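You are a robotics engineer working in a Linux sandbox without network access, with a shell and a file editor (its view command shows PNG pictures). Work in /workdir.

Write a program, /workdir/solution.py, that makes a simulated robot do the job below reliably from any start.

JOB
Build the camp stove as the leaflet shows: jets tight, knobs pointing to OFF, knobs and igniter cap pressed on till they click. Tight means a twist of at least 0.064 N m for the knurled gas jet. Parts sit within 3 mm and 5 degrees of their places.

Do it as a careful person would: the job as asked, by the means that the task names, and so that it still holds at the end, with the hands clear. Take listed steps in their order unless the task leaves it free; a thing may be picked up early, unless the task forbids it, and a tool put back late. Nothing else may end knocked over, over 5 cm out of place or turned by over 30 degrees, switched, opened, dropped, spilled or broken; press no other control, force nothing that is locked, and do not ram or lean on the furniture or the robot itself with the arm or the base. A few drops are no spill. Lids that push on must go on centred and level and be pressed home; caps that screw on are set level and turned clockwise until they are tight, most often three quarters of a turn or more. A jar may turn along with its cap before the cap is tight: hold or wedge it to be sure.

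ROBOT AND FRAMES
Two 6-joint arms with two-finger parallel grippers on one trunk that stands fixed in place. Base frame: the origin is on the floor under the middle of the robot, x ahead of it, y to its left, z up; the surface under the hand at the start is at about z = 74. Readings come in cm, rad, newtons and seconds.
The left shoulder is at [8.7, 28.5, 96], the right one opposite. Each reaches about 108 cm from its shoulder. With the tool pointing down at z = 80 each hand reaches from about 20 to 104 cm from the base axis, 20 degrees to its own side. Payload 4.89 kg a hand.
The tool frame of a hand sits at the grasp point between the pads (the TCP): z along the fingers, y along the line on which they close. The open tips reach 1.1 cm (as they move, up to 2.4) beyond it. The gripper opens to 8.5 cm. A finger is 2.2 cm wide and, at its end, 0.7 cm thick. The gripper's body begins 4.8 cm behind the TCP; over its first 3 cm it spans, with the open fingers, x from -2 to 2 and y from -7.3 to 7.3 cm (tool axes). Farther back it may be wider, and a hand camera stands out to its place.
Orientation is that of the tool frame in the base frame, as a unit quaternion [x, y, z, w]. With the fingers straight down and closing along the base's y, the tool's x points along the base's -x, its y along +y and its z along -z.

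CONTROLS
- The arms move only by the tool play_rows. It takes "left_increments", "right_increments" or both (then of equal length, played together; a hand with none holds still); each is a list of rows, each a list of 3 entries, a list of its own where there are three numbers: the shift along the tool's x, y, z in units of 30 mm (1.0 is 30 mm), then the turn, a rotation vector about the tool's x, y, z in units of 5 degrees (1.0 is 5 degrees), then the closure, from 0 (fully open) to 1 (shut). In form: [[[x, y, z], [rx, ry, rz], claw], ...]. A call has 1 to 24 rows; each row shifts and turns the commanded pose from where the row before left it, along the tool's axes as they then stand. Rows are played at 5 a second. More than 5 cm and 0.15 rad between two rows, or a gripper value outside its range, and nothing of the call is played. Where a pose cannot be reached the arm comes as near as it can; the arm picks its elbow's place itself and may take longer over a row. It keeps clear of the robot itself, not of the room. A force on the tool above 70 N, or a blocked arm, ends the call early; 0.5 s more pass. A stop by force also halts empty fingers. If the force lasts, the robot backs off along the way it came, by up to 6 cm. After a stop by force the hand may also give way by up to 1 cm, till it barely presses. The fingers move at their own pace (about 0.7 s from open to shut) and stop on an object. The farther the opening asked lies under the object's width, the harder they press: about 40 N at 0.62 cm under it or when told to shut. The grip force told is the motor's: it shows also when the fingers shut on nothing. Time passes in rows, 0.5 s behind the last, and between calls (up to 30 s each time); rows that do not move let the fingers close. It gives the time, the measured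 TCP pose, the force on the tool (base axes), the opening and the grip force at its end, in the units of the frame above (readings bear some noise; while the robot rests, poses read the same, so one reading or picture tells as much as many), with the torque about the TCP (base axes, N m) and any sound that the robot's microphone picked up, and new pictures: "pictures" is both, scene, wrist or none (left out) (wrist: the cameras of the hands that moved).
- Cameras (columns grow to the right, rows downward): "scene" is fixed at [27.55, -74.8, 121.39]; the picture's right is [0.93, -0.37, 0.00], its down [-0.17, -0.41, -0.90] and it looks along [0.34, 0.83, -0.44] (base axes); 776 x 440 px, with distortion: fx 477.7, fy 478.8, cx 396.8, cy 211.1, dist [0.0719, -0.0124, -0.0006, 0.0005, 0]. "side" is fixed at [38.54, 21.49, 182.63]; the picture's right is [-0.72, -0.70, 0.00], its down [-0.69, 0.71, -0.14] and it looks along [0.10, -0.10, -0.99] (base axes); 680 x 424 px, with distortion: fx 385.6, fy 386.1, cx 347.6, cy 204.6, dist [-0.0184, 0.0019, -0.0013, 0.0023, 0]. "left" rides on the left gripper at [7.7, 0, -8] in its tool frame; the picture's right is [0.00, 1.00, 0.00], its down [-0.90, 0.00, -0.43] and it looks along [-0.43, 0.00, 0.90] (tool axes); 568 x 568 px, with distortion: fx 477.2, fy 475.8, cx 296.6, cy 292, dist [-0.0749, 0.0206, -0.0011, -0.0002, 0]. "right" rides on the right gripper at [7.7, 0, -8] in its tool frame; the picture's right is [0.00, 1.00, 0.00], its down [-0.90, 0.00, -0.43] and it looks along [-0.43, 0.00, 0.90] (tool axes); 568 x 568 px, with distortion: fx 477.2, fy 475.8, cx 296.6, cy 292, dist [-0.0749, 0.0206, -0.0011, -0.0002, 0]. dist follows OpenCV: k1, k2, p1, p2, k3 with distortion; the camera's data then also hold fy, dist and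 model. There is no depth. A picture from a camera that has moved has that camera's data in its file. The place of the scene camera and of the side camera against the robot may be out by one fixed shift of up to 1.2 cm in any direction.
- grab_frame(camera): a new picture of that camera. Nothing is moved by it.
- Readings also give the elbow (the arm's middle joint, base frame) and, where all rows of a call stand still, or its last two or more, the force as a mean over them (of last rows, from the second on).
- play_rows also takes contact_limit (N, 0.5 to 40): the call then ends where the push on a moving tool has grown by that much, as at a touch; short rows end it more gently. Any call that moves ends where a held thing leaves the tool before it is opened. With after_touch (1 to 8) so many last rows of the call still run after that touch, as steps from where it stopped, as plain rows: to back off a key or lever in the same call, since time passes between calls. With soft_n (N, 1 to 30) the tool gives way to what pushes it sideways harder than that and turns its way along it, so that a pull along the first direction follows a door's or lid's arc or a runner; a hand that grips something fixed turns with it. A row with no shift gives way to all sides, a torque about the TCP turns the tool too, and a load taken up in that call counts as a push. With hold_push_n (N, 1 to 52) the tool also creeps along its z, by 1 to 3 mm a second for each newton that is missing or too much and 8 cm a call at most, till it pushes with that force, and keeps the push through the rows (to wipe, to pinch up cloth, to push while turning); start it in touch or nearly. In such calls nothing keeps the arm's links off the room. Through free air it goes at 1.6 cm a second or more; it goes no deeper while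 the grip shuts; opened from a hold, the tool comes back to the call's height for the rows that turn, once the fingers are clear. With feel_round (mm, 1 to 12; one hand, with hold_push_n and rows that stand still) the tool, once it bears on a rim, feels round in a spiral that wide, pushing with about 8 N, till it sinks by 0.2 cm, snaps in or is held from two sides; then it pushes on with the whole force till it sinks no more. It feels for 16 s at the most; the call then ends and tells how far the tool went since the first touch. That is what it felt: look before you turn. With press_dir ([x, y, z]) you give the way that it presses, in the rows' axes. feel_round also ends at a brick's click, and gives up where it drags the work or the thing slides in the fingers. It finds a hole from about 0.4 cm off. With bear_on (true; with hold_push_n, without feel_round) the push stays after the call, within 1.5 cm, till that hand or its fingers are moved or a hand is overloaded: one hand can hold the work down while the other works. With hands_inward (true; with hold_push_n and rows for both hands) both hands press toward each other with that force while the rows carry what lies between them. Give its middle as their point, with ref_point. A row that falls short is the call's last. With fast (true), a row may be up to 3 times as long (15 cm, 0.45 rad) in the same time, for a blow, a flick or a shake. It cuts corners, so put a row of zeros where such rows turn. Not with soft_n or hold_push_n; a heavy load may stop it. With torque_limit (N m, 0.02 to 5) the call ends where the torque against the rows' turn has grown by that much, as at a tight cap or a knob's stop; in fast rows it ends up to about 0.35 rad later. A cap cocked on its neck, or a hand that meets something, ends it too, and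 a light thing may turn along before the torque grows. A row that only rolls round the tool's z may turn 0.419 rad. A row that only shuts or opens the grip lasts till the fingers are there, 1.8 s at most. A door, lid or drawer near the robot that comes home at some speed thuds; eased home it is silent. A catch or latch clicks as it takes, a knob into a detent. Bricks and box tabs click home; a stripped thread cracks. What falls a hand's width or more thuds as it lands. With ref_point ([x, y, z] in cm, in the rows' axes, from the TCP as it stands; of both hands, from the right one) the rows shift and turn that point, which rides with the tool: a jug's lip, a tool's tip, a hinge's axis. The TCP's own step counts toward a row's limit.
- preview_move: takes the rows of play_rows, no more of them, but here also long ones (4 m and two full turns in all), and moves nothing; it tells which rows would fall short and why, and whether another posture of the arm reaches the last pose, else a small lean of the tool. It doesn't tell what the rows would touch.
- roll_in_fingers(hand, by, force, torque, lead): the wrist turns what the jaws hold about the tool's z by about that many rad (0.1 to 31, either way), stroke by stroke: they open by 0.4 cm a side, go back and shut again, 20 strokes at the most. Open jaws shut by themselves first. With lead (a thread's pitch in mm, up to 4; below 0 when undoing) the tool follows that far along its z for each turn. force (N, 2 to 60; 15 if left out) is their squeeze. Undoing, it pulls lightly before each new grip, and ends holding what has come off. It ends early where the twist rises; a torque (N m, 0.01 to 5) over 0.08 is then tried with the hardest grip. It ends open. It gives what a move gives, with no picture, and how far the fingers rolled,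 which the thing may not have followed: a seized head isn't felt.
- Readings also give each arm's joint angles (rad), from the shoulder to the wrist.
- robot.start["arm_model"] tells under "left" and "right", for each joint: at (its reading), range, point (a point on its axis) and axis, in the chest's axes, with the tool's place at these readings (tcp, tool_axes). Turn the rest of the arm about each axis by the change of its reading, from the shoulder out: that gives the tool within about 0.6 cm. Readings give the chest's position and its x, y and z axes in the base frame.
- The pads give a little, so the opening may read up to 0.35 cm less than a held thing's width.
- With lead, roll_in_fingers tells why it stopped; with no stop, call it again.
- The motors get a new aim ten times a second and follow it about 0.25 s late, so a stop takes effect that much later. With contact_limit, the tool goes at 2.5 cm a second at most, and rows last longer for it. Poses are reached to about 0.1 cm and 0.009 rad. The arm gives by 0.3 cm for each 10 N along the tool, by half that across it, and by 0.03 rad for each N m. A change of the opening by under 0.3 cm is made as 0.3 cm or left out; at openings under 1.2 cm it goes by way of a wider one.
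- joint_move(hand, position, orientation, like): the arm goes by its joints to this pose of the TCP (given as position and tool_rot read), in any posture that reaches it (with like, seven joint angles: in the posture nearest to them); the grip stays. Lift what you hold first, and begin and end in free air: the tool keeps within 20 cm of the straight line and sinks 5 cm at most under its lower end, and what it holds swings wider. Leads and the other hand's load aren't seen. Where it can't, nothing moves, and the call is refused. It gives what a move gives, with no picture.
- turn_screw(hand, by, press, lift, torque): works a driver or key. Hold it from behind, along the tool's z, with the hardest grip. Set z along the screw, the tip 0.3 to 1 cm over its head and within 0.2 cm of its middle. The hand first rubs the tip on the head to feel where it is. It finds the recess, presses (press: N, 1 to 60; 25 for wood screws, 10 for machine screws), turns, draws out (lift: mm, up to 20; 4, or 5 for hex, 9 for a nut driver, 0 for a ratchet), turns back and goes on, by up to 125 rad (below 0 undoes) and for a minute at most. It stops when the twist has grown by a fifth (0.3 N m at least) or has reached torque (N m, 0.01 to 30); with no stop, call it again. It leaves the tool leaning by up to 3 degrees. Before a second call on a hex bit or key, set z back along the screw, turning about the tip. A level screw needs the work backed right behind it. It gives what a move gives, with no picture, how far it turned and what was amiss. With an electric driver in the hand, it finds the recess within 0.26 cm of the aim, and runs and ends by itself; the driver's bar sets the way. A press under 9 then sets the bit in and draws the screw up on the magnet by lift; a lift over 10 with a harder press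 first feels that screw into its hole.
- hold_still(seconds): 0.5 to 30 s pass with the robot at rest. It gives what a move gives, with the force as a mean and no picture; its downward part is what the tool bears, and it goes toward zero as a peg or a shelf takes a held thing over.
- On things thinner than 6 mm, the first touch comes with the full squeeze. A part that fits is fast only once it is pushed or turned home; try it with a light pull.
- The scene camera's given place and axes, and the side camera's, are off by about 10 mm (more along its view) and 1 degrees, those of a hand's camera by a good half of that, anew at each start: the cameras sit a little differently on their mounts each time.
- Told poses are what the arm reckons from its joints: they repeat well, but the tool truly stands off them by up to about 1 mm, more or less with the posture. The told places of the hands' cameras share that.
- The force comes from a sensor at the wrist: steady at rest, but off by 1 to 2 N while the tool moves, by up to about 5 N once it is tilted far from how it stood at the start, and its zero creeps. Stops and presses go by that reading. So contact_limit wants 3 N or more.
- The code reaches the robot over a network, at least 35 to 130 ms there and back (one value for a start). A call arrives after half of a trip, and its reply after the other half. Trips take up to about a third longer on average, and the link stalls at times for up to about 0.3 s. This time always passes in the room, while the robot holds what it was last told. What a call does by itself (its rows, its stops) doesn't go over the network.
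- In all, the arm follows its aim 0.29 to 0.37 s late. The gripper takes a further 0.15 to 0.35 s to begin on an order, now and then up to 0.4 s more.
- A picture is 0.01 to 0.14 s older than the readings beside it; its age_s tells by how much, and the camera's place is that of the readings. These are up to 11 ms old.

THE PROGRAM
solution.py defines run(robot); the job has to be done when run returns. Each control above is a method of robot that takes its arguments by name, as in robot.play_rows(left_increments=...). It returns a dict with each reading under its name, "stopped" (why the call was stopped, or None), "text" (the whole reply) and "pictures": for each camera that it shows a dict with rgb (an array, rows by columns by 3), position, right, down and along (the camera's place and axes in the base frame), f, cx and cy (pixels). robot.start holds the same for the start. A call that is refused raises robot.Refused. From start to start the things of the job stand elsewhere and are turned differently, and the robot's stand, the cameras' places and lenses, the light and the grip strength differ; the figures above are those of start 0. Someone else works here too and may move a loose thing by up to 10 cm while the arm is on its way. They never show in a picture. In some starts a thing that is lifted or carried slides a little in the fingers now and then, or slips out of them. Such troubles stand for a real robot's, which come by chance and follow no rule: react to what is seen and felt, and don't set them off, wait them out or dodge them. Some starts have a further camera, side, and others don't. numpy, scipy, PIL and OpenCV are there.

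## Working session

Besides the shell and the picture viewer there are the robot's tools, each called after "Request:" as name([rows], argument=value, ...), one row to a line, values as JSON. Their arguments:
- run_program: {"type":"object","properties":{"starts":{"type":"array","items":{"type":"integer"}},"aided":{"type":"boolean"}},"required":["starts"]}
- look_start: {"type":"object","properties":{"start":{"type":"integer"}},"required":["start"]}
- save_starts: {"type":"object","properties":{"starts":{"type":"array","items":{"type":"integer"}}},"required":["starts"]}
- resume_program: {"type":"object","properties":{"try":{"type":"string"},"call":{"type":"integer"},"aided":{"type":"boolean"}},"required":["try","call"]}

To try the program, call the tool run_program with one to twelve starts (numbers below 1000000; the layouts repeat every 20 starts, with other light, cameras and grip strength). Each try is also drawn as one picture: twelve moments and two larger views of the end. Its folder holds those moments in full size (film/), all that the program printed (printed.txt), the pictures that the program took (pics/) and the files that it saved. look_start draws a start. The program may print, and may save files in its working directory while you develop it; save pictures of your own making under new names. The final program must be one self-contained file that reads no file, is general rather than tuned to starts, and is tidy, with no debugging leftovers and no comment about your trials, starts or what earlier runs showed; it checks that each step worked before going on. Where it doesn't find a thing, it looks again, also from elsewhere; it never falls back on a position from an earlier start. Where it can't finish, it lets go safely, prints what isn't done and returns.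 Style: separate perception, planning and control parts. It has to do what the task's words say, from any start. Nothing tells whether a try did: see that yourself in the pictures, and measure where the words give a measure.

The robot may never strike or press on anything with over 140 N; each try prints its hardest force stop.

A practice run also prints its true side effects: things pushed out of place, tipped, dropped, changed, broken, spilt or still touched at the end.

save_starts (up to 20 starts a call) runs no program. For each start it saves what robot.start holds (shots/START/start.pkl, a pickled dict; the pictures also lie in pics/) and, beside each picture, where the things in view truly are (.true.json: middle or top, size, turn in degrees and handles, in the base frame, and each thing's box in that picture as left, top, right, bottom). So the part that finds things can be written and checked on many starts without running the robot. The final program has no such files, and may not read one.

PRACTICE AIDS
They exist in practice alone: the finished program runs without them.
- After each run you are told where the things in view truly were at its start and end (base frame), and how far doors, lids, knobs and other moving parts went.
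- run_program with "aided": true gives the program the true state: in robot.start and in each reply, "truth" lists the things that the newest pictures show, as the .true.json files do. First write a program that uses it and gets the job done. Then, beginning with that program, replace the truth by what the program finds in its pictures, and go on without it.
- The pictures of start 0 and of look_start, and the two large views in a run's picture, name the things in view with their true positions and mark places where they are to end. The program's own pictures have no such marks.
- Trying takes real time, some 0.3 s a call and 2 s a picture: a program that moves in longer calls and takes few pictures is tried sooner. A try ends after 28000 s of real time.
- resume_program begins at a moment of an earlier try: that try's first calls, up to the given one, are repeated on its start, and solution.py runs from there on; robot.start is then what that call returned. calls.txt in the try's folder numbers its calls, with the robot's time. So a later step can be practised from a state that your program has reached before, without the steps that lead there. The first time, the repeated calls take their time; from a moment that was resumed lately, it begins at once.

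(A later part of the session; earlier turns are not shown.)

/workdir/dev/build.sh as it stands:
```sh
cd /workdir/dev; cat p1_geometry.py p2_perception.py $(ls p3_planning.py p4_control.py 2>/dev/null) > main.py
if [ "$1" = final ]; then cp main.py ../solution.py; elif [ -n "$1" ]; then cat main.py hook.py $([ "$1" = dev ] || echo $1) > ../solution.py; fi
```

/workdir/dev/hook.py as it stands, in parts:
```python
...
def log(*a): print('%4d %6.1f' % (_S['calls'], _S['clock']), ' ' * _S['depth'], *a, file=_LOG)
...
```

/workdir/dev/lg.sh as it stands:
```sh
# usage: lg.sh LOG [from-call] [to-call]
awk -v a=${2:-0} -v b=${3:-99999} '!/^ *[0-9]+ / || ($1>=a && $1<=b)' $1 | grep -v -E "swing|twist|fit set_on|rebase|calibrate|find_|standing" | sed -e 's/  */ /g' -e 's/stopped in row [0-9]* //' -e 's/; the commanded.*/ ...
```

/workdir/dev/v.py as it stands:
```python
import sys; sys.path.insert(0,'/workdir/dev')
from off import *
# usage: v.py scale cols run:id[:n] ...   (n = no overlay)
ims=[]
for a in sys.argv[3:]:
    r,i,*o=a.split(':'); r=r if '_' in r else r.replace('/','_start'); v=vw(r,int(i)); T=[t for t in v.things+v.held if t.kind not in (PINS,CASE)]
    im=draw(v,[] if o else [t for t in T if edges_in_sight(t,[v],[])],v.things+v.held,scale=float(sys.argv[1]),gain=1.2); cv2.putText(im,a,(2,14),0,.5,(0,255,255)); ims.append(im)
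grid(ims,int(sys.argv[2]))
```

```bash
cd /workdir; cat > dev/ll.sh <<'E'
sh /workdir/dev/lg.sh /workdir/runs/$1/log.txt $2 $3 | grep -v -E 'fit (review|locate|reach_round|inspect|recheck)|around|STOP FAKE|read_arrow|ASTRAY|TEXT|LOSE' | sed -e "s/\['[a-z_0-9', ]*\]//" -e 's/wind //; s/pot bar/bar/' | cut -c1-175
E
sh dev/ll.sh 019_start30 270 400 | head -30; echo; sh dev/ll.sh 019_start29 480 900 | head -60
```

```text
271 ===== short bar 11 try 0 real 821
271 choose short bar [84.78 44.72 74.5 0.06 13.9 ]
275 bring left usual aside 0.0 from [ 88.22 45.56 81.72 0 -166.15] to [ 77.75 2.08 86.02 0 179.93] cost 1.7 
281 SETBACK the part slipped out of the fingers 
281 ===== short bar 11 try 1 real 846
296 ANYWHERE short bar v69-73 mid [106.24 44.15 74.27] z [-0.16 -0.98 0.07] y [0.02 0.07 1. ] m0.69
308 ANYWHERE short bar v74-78 mid [106.3 44.18 74.31] z [-0.17 -0.99 0.01] y [-0.04 0 -1. ] m0.58
308 choose short bar [106.83 47.34 74.2 90 170.34]
308 bring left ODD w1.5 from [103.19 42.23 76.55 45. -9.66] to [ 83.76 38.33 82.23 45. -76.15] cost 17.5 STOPOVER [ 88.68 41.96 79.5 90 -166.15]
315 PUT_BY [ 88.68 41.96 79.5 90 -166.15]
320 touch left 1.84 h 2.13 f [0.5 1.2 1.4]
321 rub h 1.99 f [-0.03 0.88 0.03]
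322 touch left 0.36 h 0.65 f [0.4 1.3 2.2]
326 ===== short bar 11 try 2 real 990
340 ANYWHERE short bar v80-84 mid [85.55 41. 78.28] z [-0.01 0.11 0.99] y [-0.25 0.96 -0.11] m0.28
351 ANYWHERE short bar v85-89 m0.00
363 ANYWHERE short bar v90-94 mid [85.61 40.92 78.3 ] z [-0.02 -0.1 0.99] y [-0.24 0.97 0.09] m0.34
374 ANYWHERE short bar v95-99 m0.00
386 ANYWHERE short bar v100-104 mid [85.76 41.35 77.96] z [ 0.02 -0.01 1. ] y [-0.25 0.97 0.01] m0.33
397 ANYWHERE short bar v105-109 mid [86.01 41.5 77.56] z [-0.01 0.03 1. ] y [-0.24 0.97 -0.04] m0.27

486 SETBACK the part slipped out of the fingers 
486 ===== short bar 11 try 1 real 1525
500 ANYWHERE short bar v127-131 mid [82.05 33.6 78.46] z [0.09 0.04 1. ] y [ 0.02 1. -0.04] m0.28
511 ANYWHERE short bar v132-136 m0.00
523 ANYWHERE short bar v137-141 mid [82.29 33.31 77.86] z [0.04 0.02 1. ] y [ 0.02 1. -0.03] m0.36
534 ANYWHERE short bar v142-146 mid [82.18 33.43 77.23] z [-0.01 0.01 1. ] y [ 0.02 1. -0.01] m0.43
534 choose short bar [82.2 33.41 74.03 0.46 -1.08]
539 SETBACK the short bar is not where it was 
539 ===== short bar 11 try 2 real 1668
553 ANYWHERE short bar v149-153 mid [82.09 33.48 78.69] z [0 -0.01 1. ] y [0.02 1. 0.01] m0.31
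564 ANYWHERE short bar v154-158 m0.00
576 ANYWHERE short bar v159-163 mid [98.63 6.53 77.58] z [ 0.12 -0.03 -0.99] y [ 0.96 -0.23 0.13] m0.39
587 ANYWHERE short bar v164-168 mid [98.02 2.38 77.71] z [0 0 -1.] y [ 0.97 -0.24 0 ] m0.42
599 ANYWHERE short bar v169-173 mid [96.81 -3.3 77.62] z [-0.05 0.01 -1. ] y [ 0.97 -0.24 -0.05] m0.43
612 ANYWHERE short bar v174-178 mid [82.17 33.52 78.24] z [ 0.12 -0.05 0.99] y [0.02 1. 0.05] m0.37
623 ANYWHERE short bar v179-183 mid [82.26 33.52 77.26] z [0 -0.02 1. ] y [0.02 1. 0.02] m0.36
634 ANYWHERE short bar v184-188 mid [82.15 33.41 77.15] z [0 0.04 1. ] y [ 0.02 1. -0.04] m0.35
644 ANYWHERE short bar v189-193 m0.00
655 ANYWHERE short bar v194-198 mid [82.15 36.64 77.66] z [0 -0.08 1. ] y [0.02 1. 0.08] m0.43
666 ANYWHERE short bar v199-203 mid [82.15 37.08 77.12] z [0 -0.02 1. ] y [0.02 1. 0.02] m0.40
677 ANYWHERE short bar v204-208 mid [82.22 37.13 77. ] z [0 -0.01 1. ] y [0.02 1. 0.01] m0.37
692 ANYWHERE short bar v209-213 mid [95.85 -7.02 77.64] z [-0.05 0.01 -1. ] y [-0.97 0.23 0.05] m0.41
705 ANYWHERE short bar v214-218 mid [96.42 -7.24 77.55] z [-0.24 0.06 -0.97] y [ 0.94 -0.23 -0.25] m0.35
717 ANYWHERE short bar v219-223 mid [96.46 -7.29 77.51] z [-0.25 0.06 -0.97] y [ 0.94 -0.22 -0.26] m0.35
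728 ANYWHERE short bar v224-228 m0.00
740 ANYWHERE short bar v229-233 m0.00
750 ANYWHERE short bar v234-238 m0.00
762 ANYWHERE short bar v239-243 mid [82.26 33.46 78.18] z [ 0.09 -0.01 1. ] y [0.02 1. 0 ] m0.28
773 ANYWHERE short bar v244-248 mid [82.24 33.51 77.29] z [-0.01 0.01 1. ] y [ 0.01 1. -0.01] m0.40
773 choose short bar [82.28 33.5 74.09 0.81 -0.8 ]
773 bring left ODD w0.4 from [ 82.18 33.54 81.35 0.81 179.2 ] to [ 82.08 33.44 81.77 0 178.81] cost 3.4 STOPOVER [82.08 33.44 74.5 0 -1.19]
778 SETBACK the fingers did not close on the short bar 
778 ===== short bar 11 try 3 real 2350
791 ANYWHERE short bar v249-253 mid [82.05 33.4 78.31] z [-0.04 -0.02 1. ] y [0.04 1. 0.02] m0.33
802 ANYWHERE short bar v254-258 mid [82.17 33.47 77.46] z [-0.07 -0.02 1. ] y [0.01 1. 0.02] m0.31
813 ANYWHERE short bar v259-263 mid [81.96 33.5 77.13] z [0 -0.01 1. ] y [0.02 1. 0.01] m0.35
826 ANYWHERE short bar v264-268 mid [99.28 11.13 77.54] z [ 0.27 -0.06 -0.96] y [-0.94 0.23 -0.27] m0.36
837 ANYWHERE short bar v269-272 mid [98.18 1.98 77.65] z [-0.08 0.02 -1. ] y [ 0.97 -0.24 -0.08] m0.37
850 ANYWHERE short bar v273-277 mid [96.63 -3.6 77.68] z [-0.03 0 -1. ] y [ 0.97 -0.24 -0.03] m0.38
862 ANYWHERE short bar v278-282 mid [82.19 33.51 77.64] z [-0.01 -0.05 1. ] y [0.02 1. 0.05] m0.47
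873 ANYWHERE short bar v283-287 mid [82.5 33.54 77.11] z [0 -0.01 1. ] y [0.02 1. 0.01] m0.43
873 choose short bar [82.51 33.56 73.91 0.4 -1.14]
878 SETBACK the short bar is not where it was 
878 ===== short bar 11 try 4 real 2611
892 ANYWHERE short bar v290-294 mid [82.09 36.82 78.38] z [ 0.09 -0.12 0.99] y [0.02 0.99 0.12] m0.27
 File "solution.py", line 2469, in run
 _run(Spy(robot))
 ~~~~^^^^^^^^^^^^
 File "solution.py", line 2352, in run
 builder.build()
 ~~~~~~~~~~~~~^^
 File "solution.py", line 2339, in build
 self.fill(STEPS[:done])
 ~~~~~~~~~^^^^^^^^^^^^^^
 File "solution.py", line 2307, in fill
 self.attempt(count, self.install, steps)
 ~~~~~~~~~~~~^^^^^^^^^^^^^^^^^^^^^^^^^^^^
 File "solution.py", line 2485, in _att2
 if time.time() - _S > 5400: log('TIMEOUT'); _S['notes'].append('TIMEOUT'); raise KeyError('timeout')
 ^^^^^^^^^^^^^^^^^^^^^^^^^
```

```bash
cd /workdir && sh dev/build.sh final; sh dev/ll.sh 019_start27 530 990 | grep -v -E "touch|rub |choose" | head -58
```

```text
530 bring right usual aside 0.0 from [ 73.43 -28.28 84.02 0 -175.39] to [ 72.15 -7.91 88.31 0 -90.22] cost 2.1 
536 SETBACK the part slipped out of the fingers 
536 ===== shield 15 try 1 real 1783
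551 ANYWHERE shield v128-132 mid [ 80.02 -14.35 76.54] z [-0.73 0.63 0.25] y [-0.32 0 -0.95] m0.62
561 ANYWHERE shield v133-137 mid [ 80.04 -14.36 76.55] z [-0.74 0.63 0.25] y [-0.32 0 -0.95] m0.64
561 bring left ODD w0.3 HOOK from [ 79.44 -7.92 78.12 46.9 -142.28] to [ 76.38 40.47 85.01 25. -165.71] cost 12.6 STOPOVER [72.19 39.41 74.5 0 14.29]
569 SETBACK the fingers did not close on the shield 
569 ===== shield 15 try 2 real 1909
582 ANYWHERE shield v138-142 mid [ 81.31 -14.57 74.08] z [-0.74 0.67 0.02] y [-0.01 0.01 -1. ] m0.62
593 ANYWHERE shield v143-147 mid [ 81.31 -14.56 74.1 ] z [-0.74 0.67 0.01] y [-0.01 0.01 -1. ] m0.63
598 bring right usual aside 0.0 from [ 76.3 -38.82 84.01 0 -175.36] to [72.14 -9.84 88.31 0 89.91] cost 1.9 
623 ===== shield 16 try 0 real 2181
627 bring right usual aside 0.0 from [ 73.98 -35.38 84.01 0 -175.4 ] to [ 72.14 7.74 88.31 0 -90.07] cost 1.0 
645 ===== shield 17 try 0 real 2304
649 bring right usual aside 0.0 from [ 73.69 -31.8 84.01 0 -175.45] to [ 63.9 17.02 88.31 0 179.94] cost 1.8 
655 SETBACK the part slipped out of the fingers 
655 ===== shield 17 try 1 real 2383
669 ANYWHERE shield v161-165 mid [ 73.92 -31.76 79.2 ] z [ 0 -0.01 1. ] y [-0.08 1. 0.01] m0.64
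680 ANYWHERE shield v166-170 mid [ 73.87 -31.83 79.18] z [0 0.01 1. ] y [-0.07 1. -0.01] m0.64
685 bring right usual aside 0.0 from [ 73.9 -31.77 84.01 0 -175.49] to [ 63.9 17.02 88.31 0 179.94] cost 1.6 
727 ===== shield 18 try 0 real 2606
727 DRAG right [ 81.32 -14.55 76.54 0 -150 ] way [ 1. -3. 0.] cost 74.0
735 ===== shield 18 try 1 real 2679
749 ANYWHERE shield v179-183 mid [ 81.99 -16.55 74.09] z [-0.76 0.64 0.01] y [-0.01 0.01 -1. ] m0.60
760 ANYWHERE shield v184-188 mid [ 82.01 -16.57 74.09] z [-0.76 0.65 0.01] y [-0.01 0.01 -1. ] m0.61
760 DRAG right [ 82.01 -16.57 76.55 0 -150 ] way [ 1. -2. 0.] cost 74.9
769 ===== shield 18 try 2 real 2822
783 ANYWHERE shield v189-193 mid [ 82.3 -17.45 74.09] z [-0.79 0.61 0.01] y [-0.01 0 -1. ] m0.60
794 ANYWHERE shield v194-198 mid [ 82.3 -17.44 74.08] z [-0.79 0.61 0.01] y [-0.01 0 -1. ] m0.64
794 DRAG right [ 82.3 -17.44 76.55 0 -150 ] way [ 4. -10 0.] cost 73.9
807 ===== shield 18 try 3 real 2987
822 ANYWHERE shield v199-203 mid [ 83.44 -20.32 74.13] z [-0.9 0.44 0.02] y [-0.02 0.01 -1. ] m0.60
833 ANYWHERE shield v204-208 mid [ 83.42 -20.32 74.09] z [-0.9 0.44 0 ] y [0 0 -1.] m0.64
833 DRAG right [ 83.73 -20.86 76.67 15. -150 ] way [-35. -6. 0.] cost 44.8
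862 ===== shield 18 try 4 real 3182
875 ANYWHERE shield v209-213 mid [ 79.4 -21.57 74.33] z [-0.06 -0.98 -0.18] y [-0.06 -0.18 0.98] m0.35
886 ANYWHERE shield v214-218 mid [ 77.31 -20.01 74.12] z [-0.98 0.19 0.01] y [-0.01 0 -1. ] m0.62
886 DRAG right [ 77.31 -20.01 76.55 0 180 ] way [4. 1. 0.] cost 59.1
894 ===== shield 18 try 5 real 3318
908 ANYWHERE shield v219-223 mid [ 77.3 -20.01 74.1 ] z [ 0.98 -0.19 0 ] y [0 0 -1.] m0.56
919 ANYWHERE shield v224-228 mid [ 77.31 -20.01 74.12] z [-0.98 0.19 0 ] y [0 0 -1.] m0.63
919 DRAG right [ 77.31 -20.01 76.55 0 180 ] way [2. 0 0.] cost 59.8
921 STOP (right hand): the held thing left the tool
921 SETBACK (right hand): the held thing left the tool
921 ===== shield 18 try 6 real 3454
934 RECHECK shield True [ 72.32 -7.8 79.31 9.7 -89.94]
934 bring right ODD w0.3 from [ 73.15 -13.62 84.37 16.37 87.53] to [ 79.03 -33.23 79.47 15. 179.45] cost 4.0 STOPOVER [ 73.07 -33.17 74.5 0 -0.55]
935 SETBACK there is no clear way 
935 ===== shield 17 try 7 real 3543
947 RECHECK shield True [72.12 7.82 78.76 6.03 89.91]
947 ANYWHERE shield v234-238 mid [ 79.25 -10.05 74.35] z [-1. -0.05 0.01] y [-0.01 -0.03 -1. ] m0.58
958 ANYWHERE shield v239-243 mid [ 79.29 -10.04 74.32] z [ 1. 0.05 -0.01] y [0.01 0.03 1. ] m0.53
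958 bring left usual aside 0.4 from [72.62 7.74 88.31 0 89.88] to [ 72.17 7.74 88.31 0 -90.12] cost 3.4 
977 ===== shield 17 try 8 real 3736
977 DRAG right [ 77.3 -19.43 76.81 15. -90 ] way [4. 1. 0.] cost 59.1
986 ===== shield 17 try 9 real 3848
989 end real 3854 cpu 757
```

```bash
cd /workdir && sh dev/ll.sh 019_start28 790 1480 | grep -v -E "touch|rub |choose|File|~~|\^\^" | awk '/ANYWHERE/{if(prev ~ /ANYWHERE/){prev=$0;next}} {if(prev)print prev; prev=$0} END{print prev}' | head -75
```

```text
795 SETBACK the part slipped out of the fingers 
795 ===== shield 15 try 1 real 2590
820 ANYWHERE shield v202-206 mid [ 71.84 -22.16 76.75] z [-0.08 0.99 0.15] y [-0.01 0.15 -0.99] m0.66
820 bring right ODD w0.3 HOOK from [ 64.26 -19.9 78.44 54.68 -105.77] to [ 64.97 22.34 82.33 65. -172.6 ] cost 15.0 STOPOVER [72.91 23.38 74.5 0 7.4 ]
827 PUT_BY [72.91 23.38 74.5 0 7.4 ]
836 ===== shield 15 try 2 real 2740
841 bring right usual aside 0.0 from [ 76.09 -37.83 84.01 0 -172.63] to [ 79.81 -4.22 88.31 0 -86.86] cost 1.7 
861 ===== shield 16 try 0 real 2867
867 bring left usual aside 0.0 from [ 73.27 23.44 84.01 0 -172.56] to [79.05 9.37 88.31 0 93.12] cost 0.2 
873 SETBACK the part slipped out of the fingers 
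873 ===== shield 16 try 1 real 2909
897 ANYWHERE shield v221-225 mid [77. 16.6 80.33] z [-0.74 -0.67 -0.01] y [-0.01 0 1. ] m0.61
897 bring left ODD w0.3 HOOK from [69.91 19.83 81.56 50.58 60.49] to [ 64.97 22.33 82.33 65. -172.66] cost 13.9 STOPOVER [72.92 23.36 74.5 0 7.34]
903 SETBACK the fingers did not close on the shield 
903 ===== shield 16 try 2 real 3024
927 ANYWHERE shield v231-235 mid [77.81 16.38 80.33] z [-0.7 -0.72 0.01] y [0.01 0.01 1. ] m0.61
927 bring left ODD w0.3 HOOK from [72.48 21.58 81.64 54.87 45.81] to [ 72.49 26.97 89.61 0 -172.52] cost 16.7 STOPOVER [67.78 26.35 81.5 90 7.48]
934 SETBACK the fingers did not close on the shield 
934 ===== shield 16 try 3 real 3131
959 ANYWHERE shield v241-245 mid [85.84 19.43 75.31] z [-0.9 -0.43 0 ] y [ 0.07 -0.16 0.99] m0.61
959 DRAG left [ 85.24 20.05 77.55 21.09 -180 ] way [11. 8. 0.] cost 13.1
968 ===== shield 16 try 4 real 3257
993 ANYWHERE shield v251-255 mid [87.02 20.24 75.18] z [-0.92 -0.35 0.18] y [0.18 0.02 0.98] m0.58
993 DRAG left [ 87.02 20.24 77.58 0 120 ] way [7. 4. 0.] cost 9.4
1002 ===== shield 16 try 5 real 3387
1029 ANYWHERE shield v261-265 mid [87.39 20.51 74.19] z [-0.95 -0.31 0.01] y [ 0.01 0 1. ] m0.65
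1034 bring right usual aside 0.5 from [ 75.1 -30.21 84.01 0 -172.67] to [79.17 7.31 88.31 0 93.22] cost 4.6 
1071 ===== shield 17 try 0 real 3688
1075 bring right usual aside 0.0 from [ 73.59 -34.49 84.01 0 -172.63] to [ 70.23 18.19 88.31 0 -176.81] cost 2.5 
1081 SETBACK the part slipped out of the fingers 
1081 ===== shield 17 try 1 real 3764
1104 ANYWHERE shield v280-284 mid [55.03 12.26 77.65] z [ 0.2 -0.96 0.2 ] y [-0.4 0.11 0.91] m0.56
1104 bring left ODD w0.3 HOOK from [ 55.54 7.41 79.88 46.55 -163.57] to [ 71.97 30.52 85.11 0 -172.58] cost 8.6 STOPOVER [71.97 30.52 74.5 0 7.42]
1111 SETBACK the fingers did not close on the shield 
1111 ===== shield 17 try 2 real 3913
1135 ANYWHERE shield v290-294 mid [54.18 12.86 76.84] z [-0.25 0.97 -0.07] y [-0.35 -0.02 0.94] m0.55
1135 bring left ODD w0.3 HOOK from [56.39 18.88 79.14 54.35 -5.64] to [ 67.21 33.56 85.01 25. -172.5 ] cost 13.0 STOPOVER [71.49 34.12 74.5 0 7.5 ]
1142 PUT_BY [71.49 34.12 74.5 0 7.5 ]
1159 ===== shield 17 try 3 real 4154
1164 bring left usual aside 1.0 from [ 69.98 34.89 84.02 0 -172.97] to [ 68.24 18.04 88.31 0 -176.83] cost 5.3 
1194 ===== shield 18 try 0 real 4423
1194 DRAG left [ 87.38 20.53 76.64 0 150 ] way [-5. 27. 0.] cost 61.7
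1218 ===== shield 18 try 1 real 4532
1243 ANYWHERE shield v306-310 mid [83.42 45.42 74.16] z [-0.97 -0.24 0.01] y [-0.01 0 -1. ] m0.66
1243 DRAG left [ 83.42 45.42 76.55 0 150 ] way [-39. -6. 0.] cost 13.9
1276 ===== shield 18 try 2 real 4732
1300 ANYWHERE shield v316-320 mid [46.98 40.26 74.12] z [-0.96 -0.28 0.01] y [-0.01 0 -1. ] m0.65
1300 DRAG left [ 46.98 40.26 76.75 0 -120 ] way [ -3. -28. 0.] cost 7.7
1319 ===== shield 18 try 3 real 4891
1342 ANYWHERE shield v326-330 mid [44.77 18.51 74.16] z [-0.96 -0.29 0 ] y [ 0 0 1.] m0.59
1342 bring right ODD w0.3 from [ 38.36 21.22 74.15 90 136.82] to [ 68.22 -27.94 84.6 30 -172.63] cost 11.6 STOPOVER [ 72.63 -27.37 74.5 0 7.37]
1348 SETBACK the arm fell short of its aim 
1348 ===== shield 18 try 4 real 4981
1350 SETBACK the arm fell short of its aim 
1373 ANYWHERE shield v336-340 mid [44.77 18.48 74.16] z [-0.96 -0.29 0 ] y [ 0 0 1.] m0.63
1373 bring right ODD w0.3 from [ 38.44 20.12 74.15 90 -88.2 ] to [ 76. -26.93 84.84 15. -172.63] cost 11.8 STOPOVER [ 72.63 -27.37 74.5 0 7.37]
1378 SETBACK the arm fell short of its aim 
1378 ===== shield 18 try 5 real 5078
1402 ANYWHERE shield v346-350 mid [44.77 18.49 74.15] z [-0.96 -0.29 0 ] y [0 0 1.] m0.62
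1402 DRAG left [ 44.77 18.49 76.55 0 150 ] way [-1. -8. 0.] cost 7.1
1414 ===== shield 18 try 6 real 5217
1437 ANYWHERE shield v356-360 mid [43.89 11.09 74.13] z [-0.96 -0.29 0 ] y [0 0 1.] m0.61
1437 bring right ODD w0.3 from [ 37.87 14.74 74.15 90 121.75] to [ 67.44 -28.04 83.97 15. -172.63] cost 9.8 STOPOVER [ 72.63 -27.37 74.5 0 7.37]
1442 SETBACK the arm fell short of its aim 
1442 ===== shield 18 try 7 real 5307
1468 ANYWHERE shield v366-370 mid [43.88 11.09 74.13] z [-0.96 -0.29 0 ] y [0 0 1.] m0.61
1468 bring right ODD w0.3 from [ 37.86 14.74 74.15 90 121.75] to [ 67.44 -28.04 83.97 15. -172.63] cost 8.8 STOPOVER [ 72.63 -27.37 74.5 0 7.37]
1473 SETBACK the arm fell short of its aim 
1473 TIMEOUT
1473 Traceback (most recent call last):
 _run(Spy(robot))
 builder.build()
 self.fill(STEPS[:done])
 self.attempt(count, self.install, steps)
 if time.time() - _S > 5400: log('TIMEOUT'); _S['notes'].append('TIMEOUT'); raise KeyError('timeout')
```

```bash
cd /workdir && python dev/v.py 0.55 3 019/30:80 019/30:82 019/30:85 019/30:86 019/30:87 019/30:88
```

```text
(no output)
```

View /tmp/g.png

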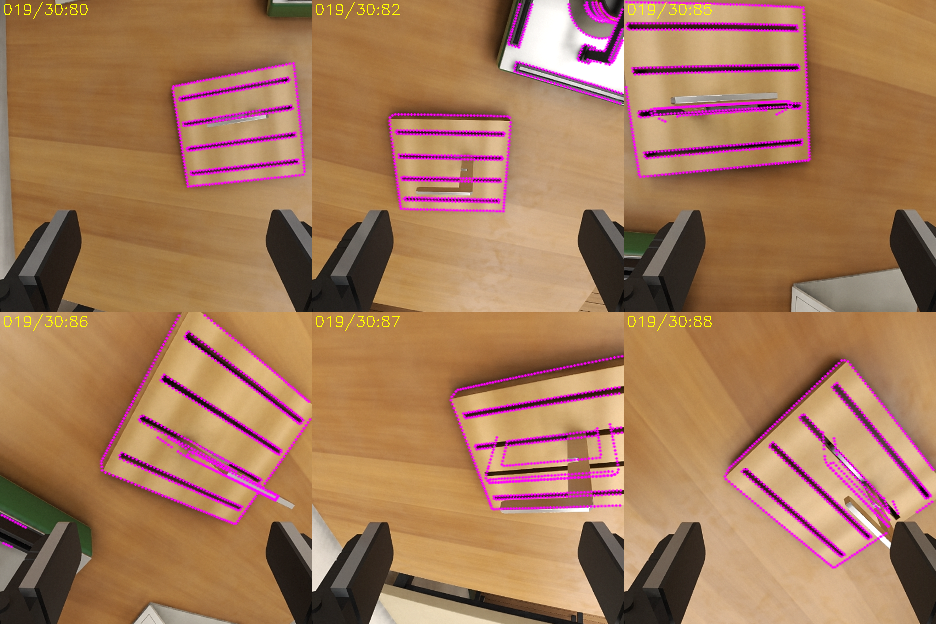

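```bash
cd /workdir && for f in runs/*/log.txt; do awk -v f=$f '/=====/{h=$4" "$5" "$6} /bring /{c=$1; t=$2} /STOP/ && /left the tool/ && !/FAKE/{print f, h, "call+" $1-c, "dt", $2-t}' $f; done | sed 's/runs.//; s/.log.txt//' | head -40; ls runs | sed 's/_start/ /' | awk '{a[$1]=a[$1]" "$2} END{for(k in a)print k,a[k]}' | sort | tail -13; grep -h -B1 -A3 "SETBACK the arm fell short" runs/019_start28/log.txt | grep ASTRAY | cut -c1-330 | head -3
```

```text
012_start5 long pot bar call+93 dt 182.8
013_start7 wind shield 2 call+363 dt 700.6
014_start15 wind shield 3 call+5 dt 8
016_start18 burner cover 1 call+6 dt 11.9
016_start19 burner cover 1 call+6 dt 38.7
018_start21 wind shield 4 call+5 dt 8
019_start27 wind shield 18 call+236 dt 666.2
019_start28 short pot bar call+5 dt 8.9
007  0
008  0
009  0
010  0 1 10 11 2 3 4 5 6 7 8 9
011  0 1 2 3
012  3 4 5 6
013  10 7 8 9
014  12 13 14 15
015  13
016  16 17 18 19
017  1 3
018  21 23 24 26
019  27 28 29 30
1348 3234.4    ASTRAY [ 35.97  18.67  74.15  90.   136.82] [ 35.91  18.64  95.16  89.91 136.67] ["right hand out of reach, approached as far as the arm can: row 1 (row 1: the arm would meet the robot's body; short by 1.4 cm and 0.0 rad)"]
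1349 3235.4   ASTRAY [ 33.85  16.46  95.17  89.91 136.67] [ 35.91  18.64  95.16  89.91 136.67] ["right hand out of reach, approached as far as the arm can: row 1 (row 1: the arm would meet the robot's body; short by 0.8 cm and 0.0 rad)"]
1350 3236.4   ASTRAY [ 33.85  16.46  95.17  89.91 136.67] [ 35.91  18.64  95.16  89.91 136.67] ["right hand out of reach, approached as far as the arm can: row 1 (row 1: the arm would meet the robot's body; short by 0.8 cm and 0.0 rad)"]
```

```bash
cd /workdir && sh dev/lg.sh runs/019_start27/log.txt 561 569 | cut -c1-150 | tail -6; sh dev/lg.sh runs/019_start27/log.txt 794 807 | grep -v fit| cut -c1-150 | tail -8;  sh dev/lg.sh runs/019_start28/log.txt 897 934 | grep -E "touch|STOP|SETB"| cut -c1-150; sed -n '/^ *89[7-9] \|^ *90[0-3] /p' runs/019_start28/calls.txt | cut -c1-200 | head; sh dev/lg.sh runs/019_start28/log.txt 1194 1320 | grep -E "touch|DRAG" | cut -c1-120 | head -24
```

```text
561 ANYWHERE wind shield v133-137 mid [ 80.04 -14.36 76.55] z [-0.74 0.63 0.25] y [-0.32 0 -0.95] m0.64
561 choose wind shield [ 83.53 -17.35 75.36 75.58 52.35]
561 bring left ODD w0.3 HOOK from [ 79.44 -7.92 78.12 46.9 -142.28] to [ 76.38 40.47 85.01 25. -165.71] cost 12.6 STOPOVER [72.19 39.41 74.5 0 14.29]
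569 SETBACK the fingers did not close on the wind shield ['install', 'bring', 'take', 'close_on']
569 LOSE wind shield [ 83.53 -17.35 75.36 75.58 52.35]
569 ===== wind shield 15 try 2 real 1909
794 around [ 82.3 -17.45 74.09] v194-198
794 ANYWHERE wind shield v194-198 mid [ 82.3 -17.44 74.08] z [-0.79 0.61 0.01] y [-0.01 0 -1. ] m0.64
794 choose wind shield [ 86.07 -20.33 74.15 90 52.54]
794 DRAG right [ 82.3 -17.44 76.55 0 -150 ] way [ 4. -10 0.] cost 73.9
798 LOSE wind shield [ 86.07 -20.33 74.15 90 52.54]
799 touch left 1.64 h z76.69 f [ 0.4 -1.1 0.1]
803 touch left 0.72 h z76.69 f [ 0.3 -1.1 -0.2]
807 ===== wind shield 18 try 3 real 2987
897 bring left ODD w0.3 HOOK from [69.91 19.83 81.56 50.58 60.49] to [ 64.97 22.33 82.33 65. -172.66] cost 13.9 STOPOVER [72.92 23.36 74.5 0 7.34]
903 SETBACK the fingers did not close on the wind shield ['install', 'bring', 'take', 'close_on']
927 bring left ODD w0.3 HOOK from [72.48 21.58 81.64 54.87 45.81] to [ 72.49 26.97 89.61 0 -172.52] cost 16.7 STOPOVER [67.78 26.35 81.5 90 7.48]
934 SETBACK the fingers did not close on the wind shield ['install', 'bring', 'take', 'close_on']
897 1924.2 s grab_frame
898 1940.8 s play_rows
899 1945.3 s play_rows
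900 1948.1 s play_rows
901 1953.0 s play_rows
902 1954.5 s play_rows
903 1955.9 s play_rows
1194 DRAG left [ 87.38 20.53 76.64 0 150 ] way [-5. 27. 0.] cost 61.7
1198 touch left 1.56 h z76.70 f [ 0.5 -1.2 0.9]
1202 touch left 0.73 h z76.71 f [ 0.5 -0.2 1.2]
1206 touch left 0.73 h z76.71 f [-0.4 0 1. ]
1210 touch left 0.74 h z76.71 f [ 0.3 -0.1 0.6]
1214 touch left 0.73 h z76.71 f [-0.1 0 1.1]
1243 DRAG left [ 83.42 45.42 76.55 0 150 ] way [-39. -6. 0.] cost 13.9
1247 touch left 1.64 h z76.69 f [0.5 0.7 1.5]
1251 touch left 0.72 h z76.69 f [ 0.4 -0.3 1.3]
1255 touch left 0.74 h z76.70 f [ 1. -0.1 1. ]
1259 touch left 0.73 h z76.70 f [0.3 0.8 1.1]
1263 touch left 0.75 h z76.72 f [-0.7 -0.4 0.7]
1267 touch left 0.73 h z76.72 f [-0.1 -0.3 1.1]
1271 touch left 0.73 h z76.71 f [-0.4 -0.4 1.3]
1300 DRAG left [ 46.98 40.26 76.75 0 -120 ] way [ -3. -28. 0.] cost 7.7
1304 touch left 1.46 h z76.71 f [-0.9 -0.4 0.9]
1308 touch left 0.72 h z76.71 f [ 0.3 -0.3 0.5]
1312 touch left 0.71 h z76.70 f [ 0 -0.5 0.5]
1316 touch left 0.72 h z76.70 f [0.6 0 0 ]
1318 touch left 0.14 h z76.69 f [ 0 -0.6 2.8]
```

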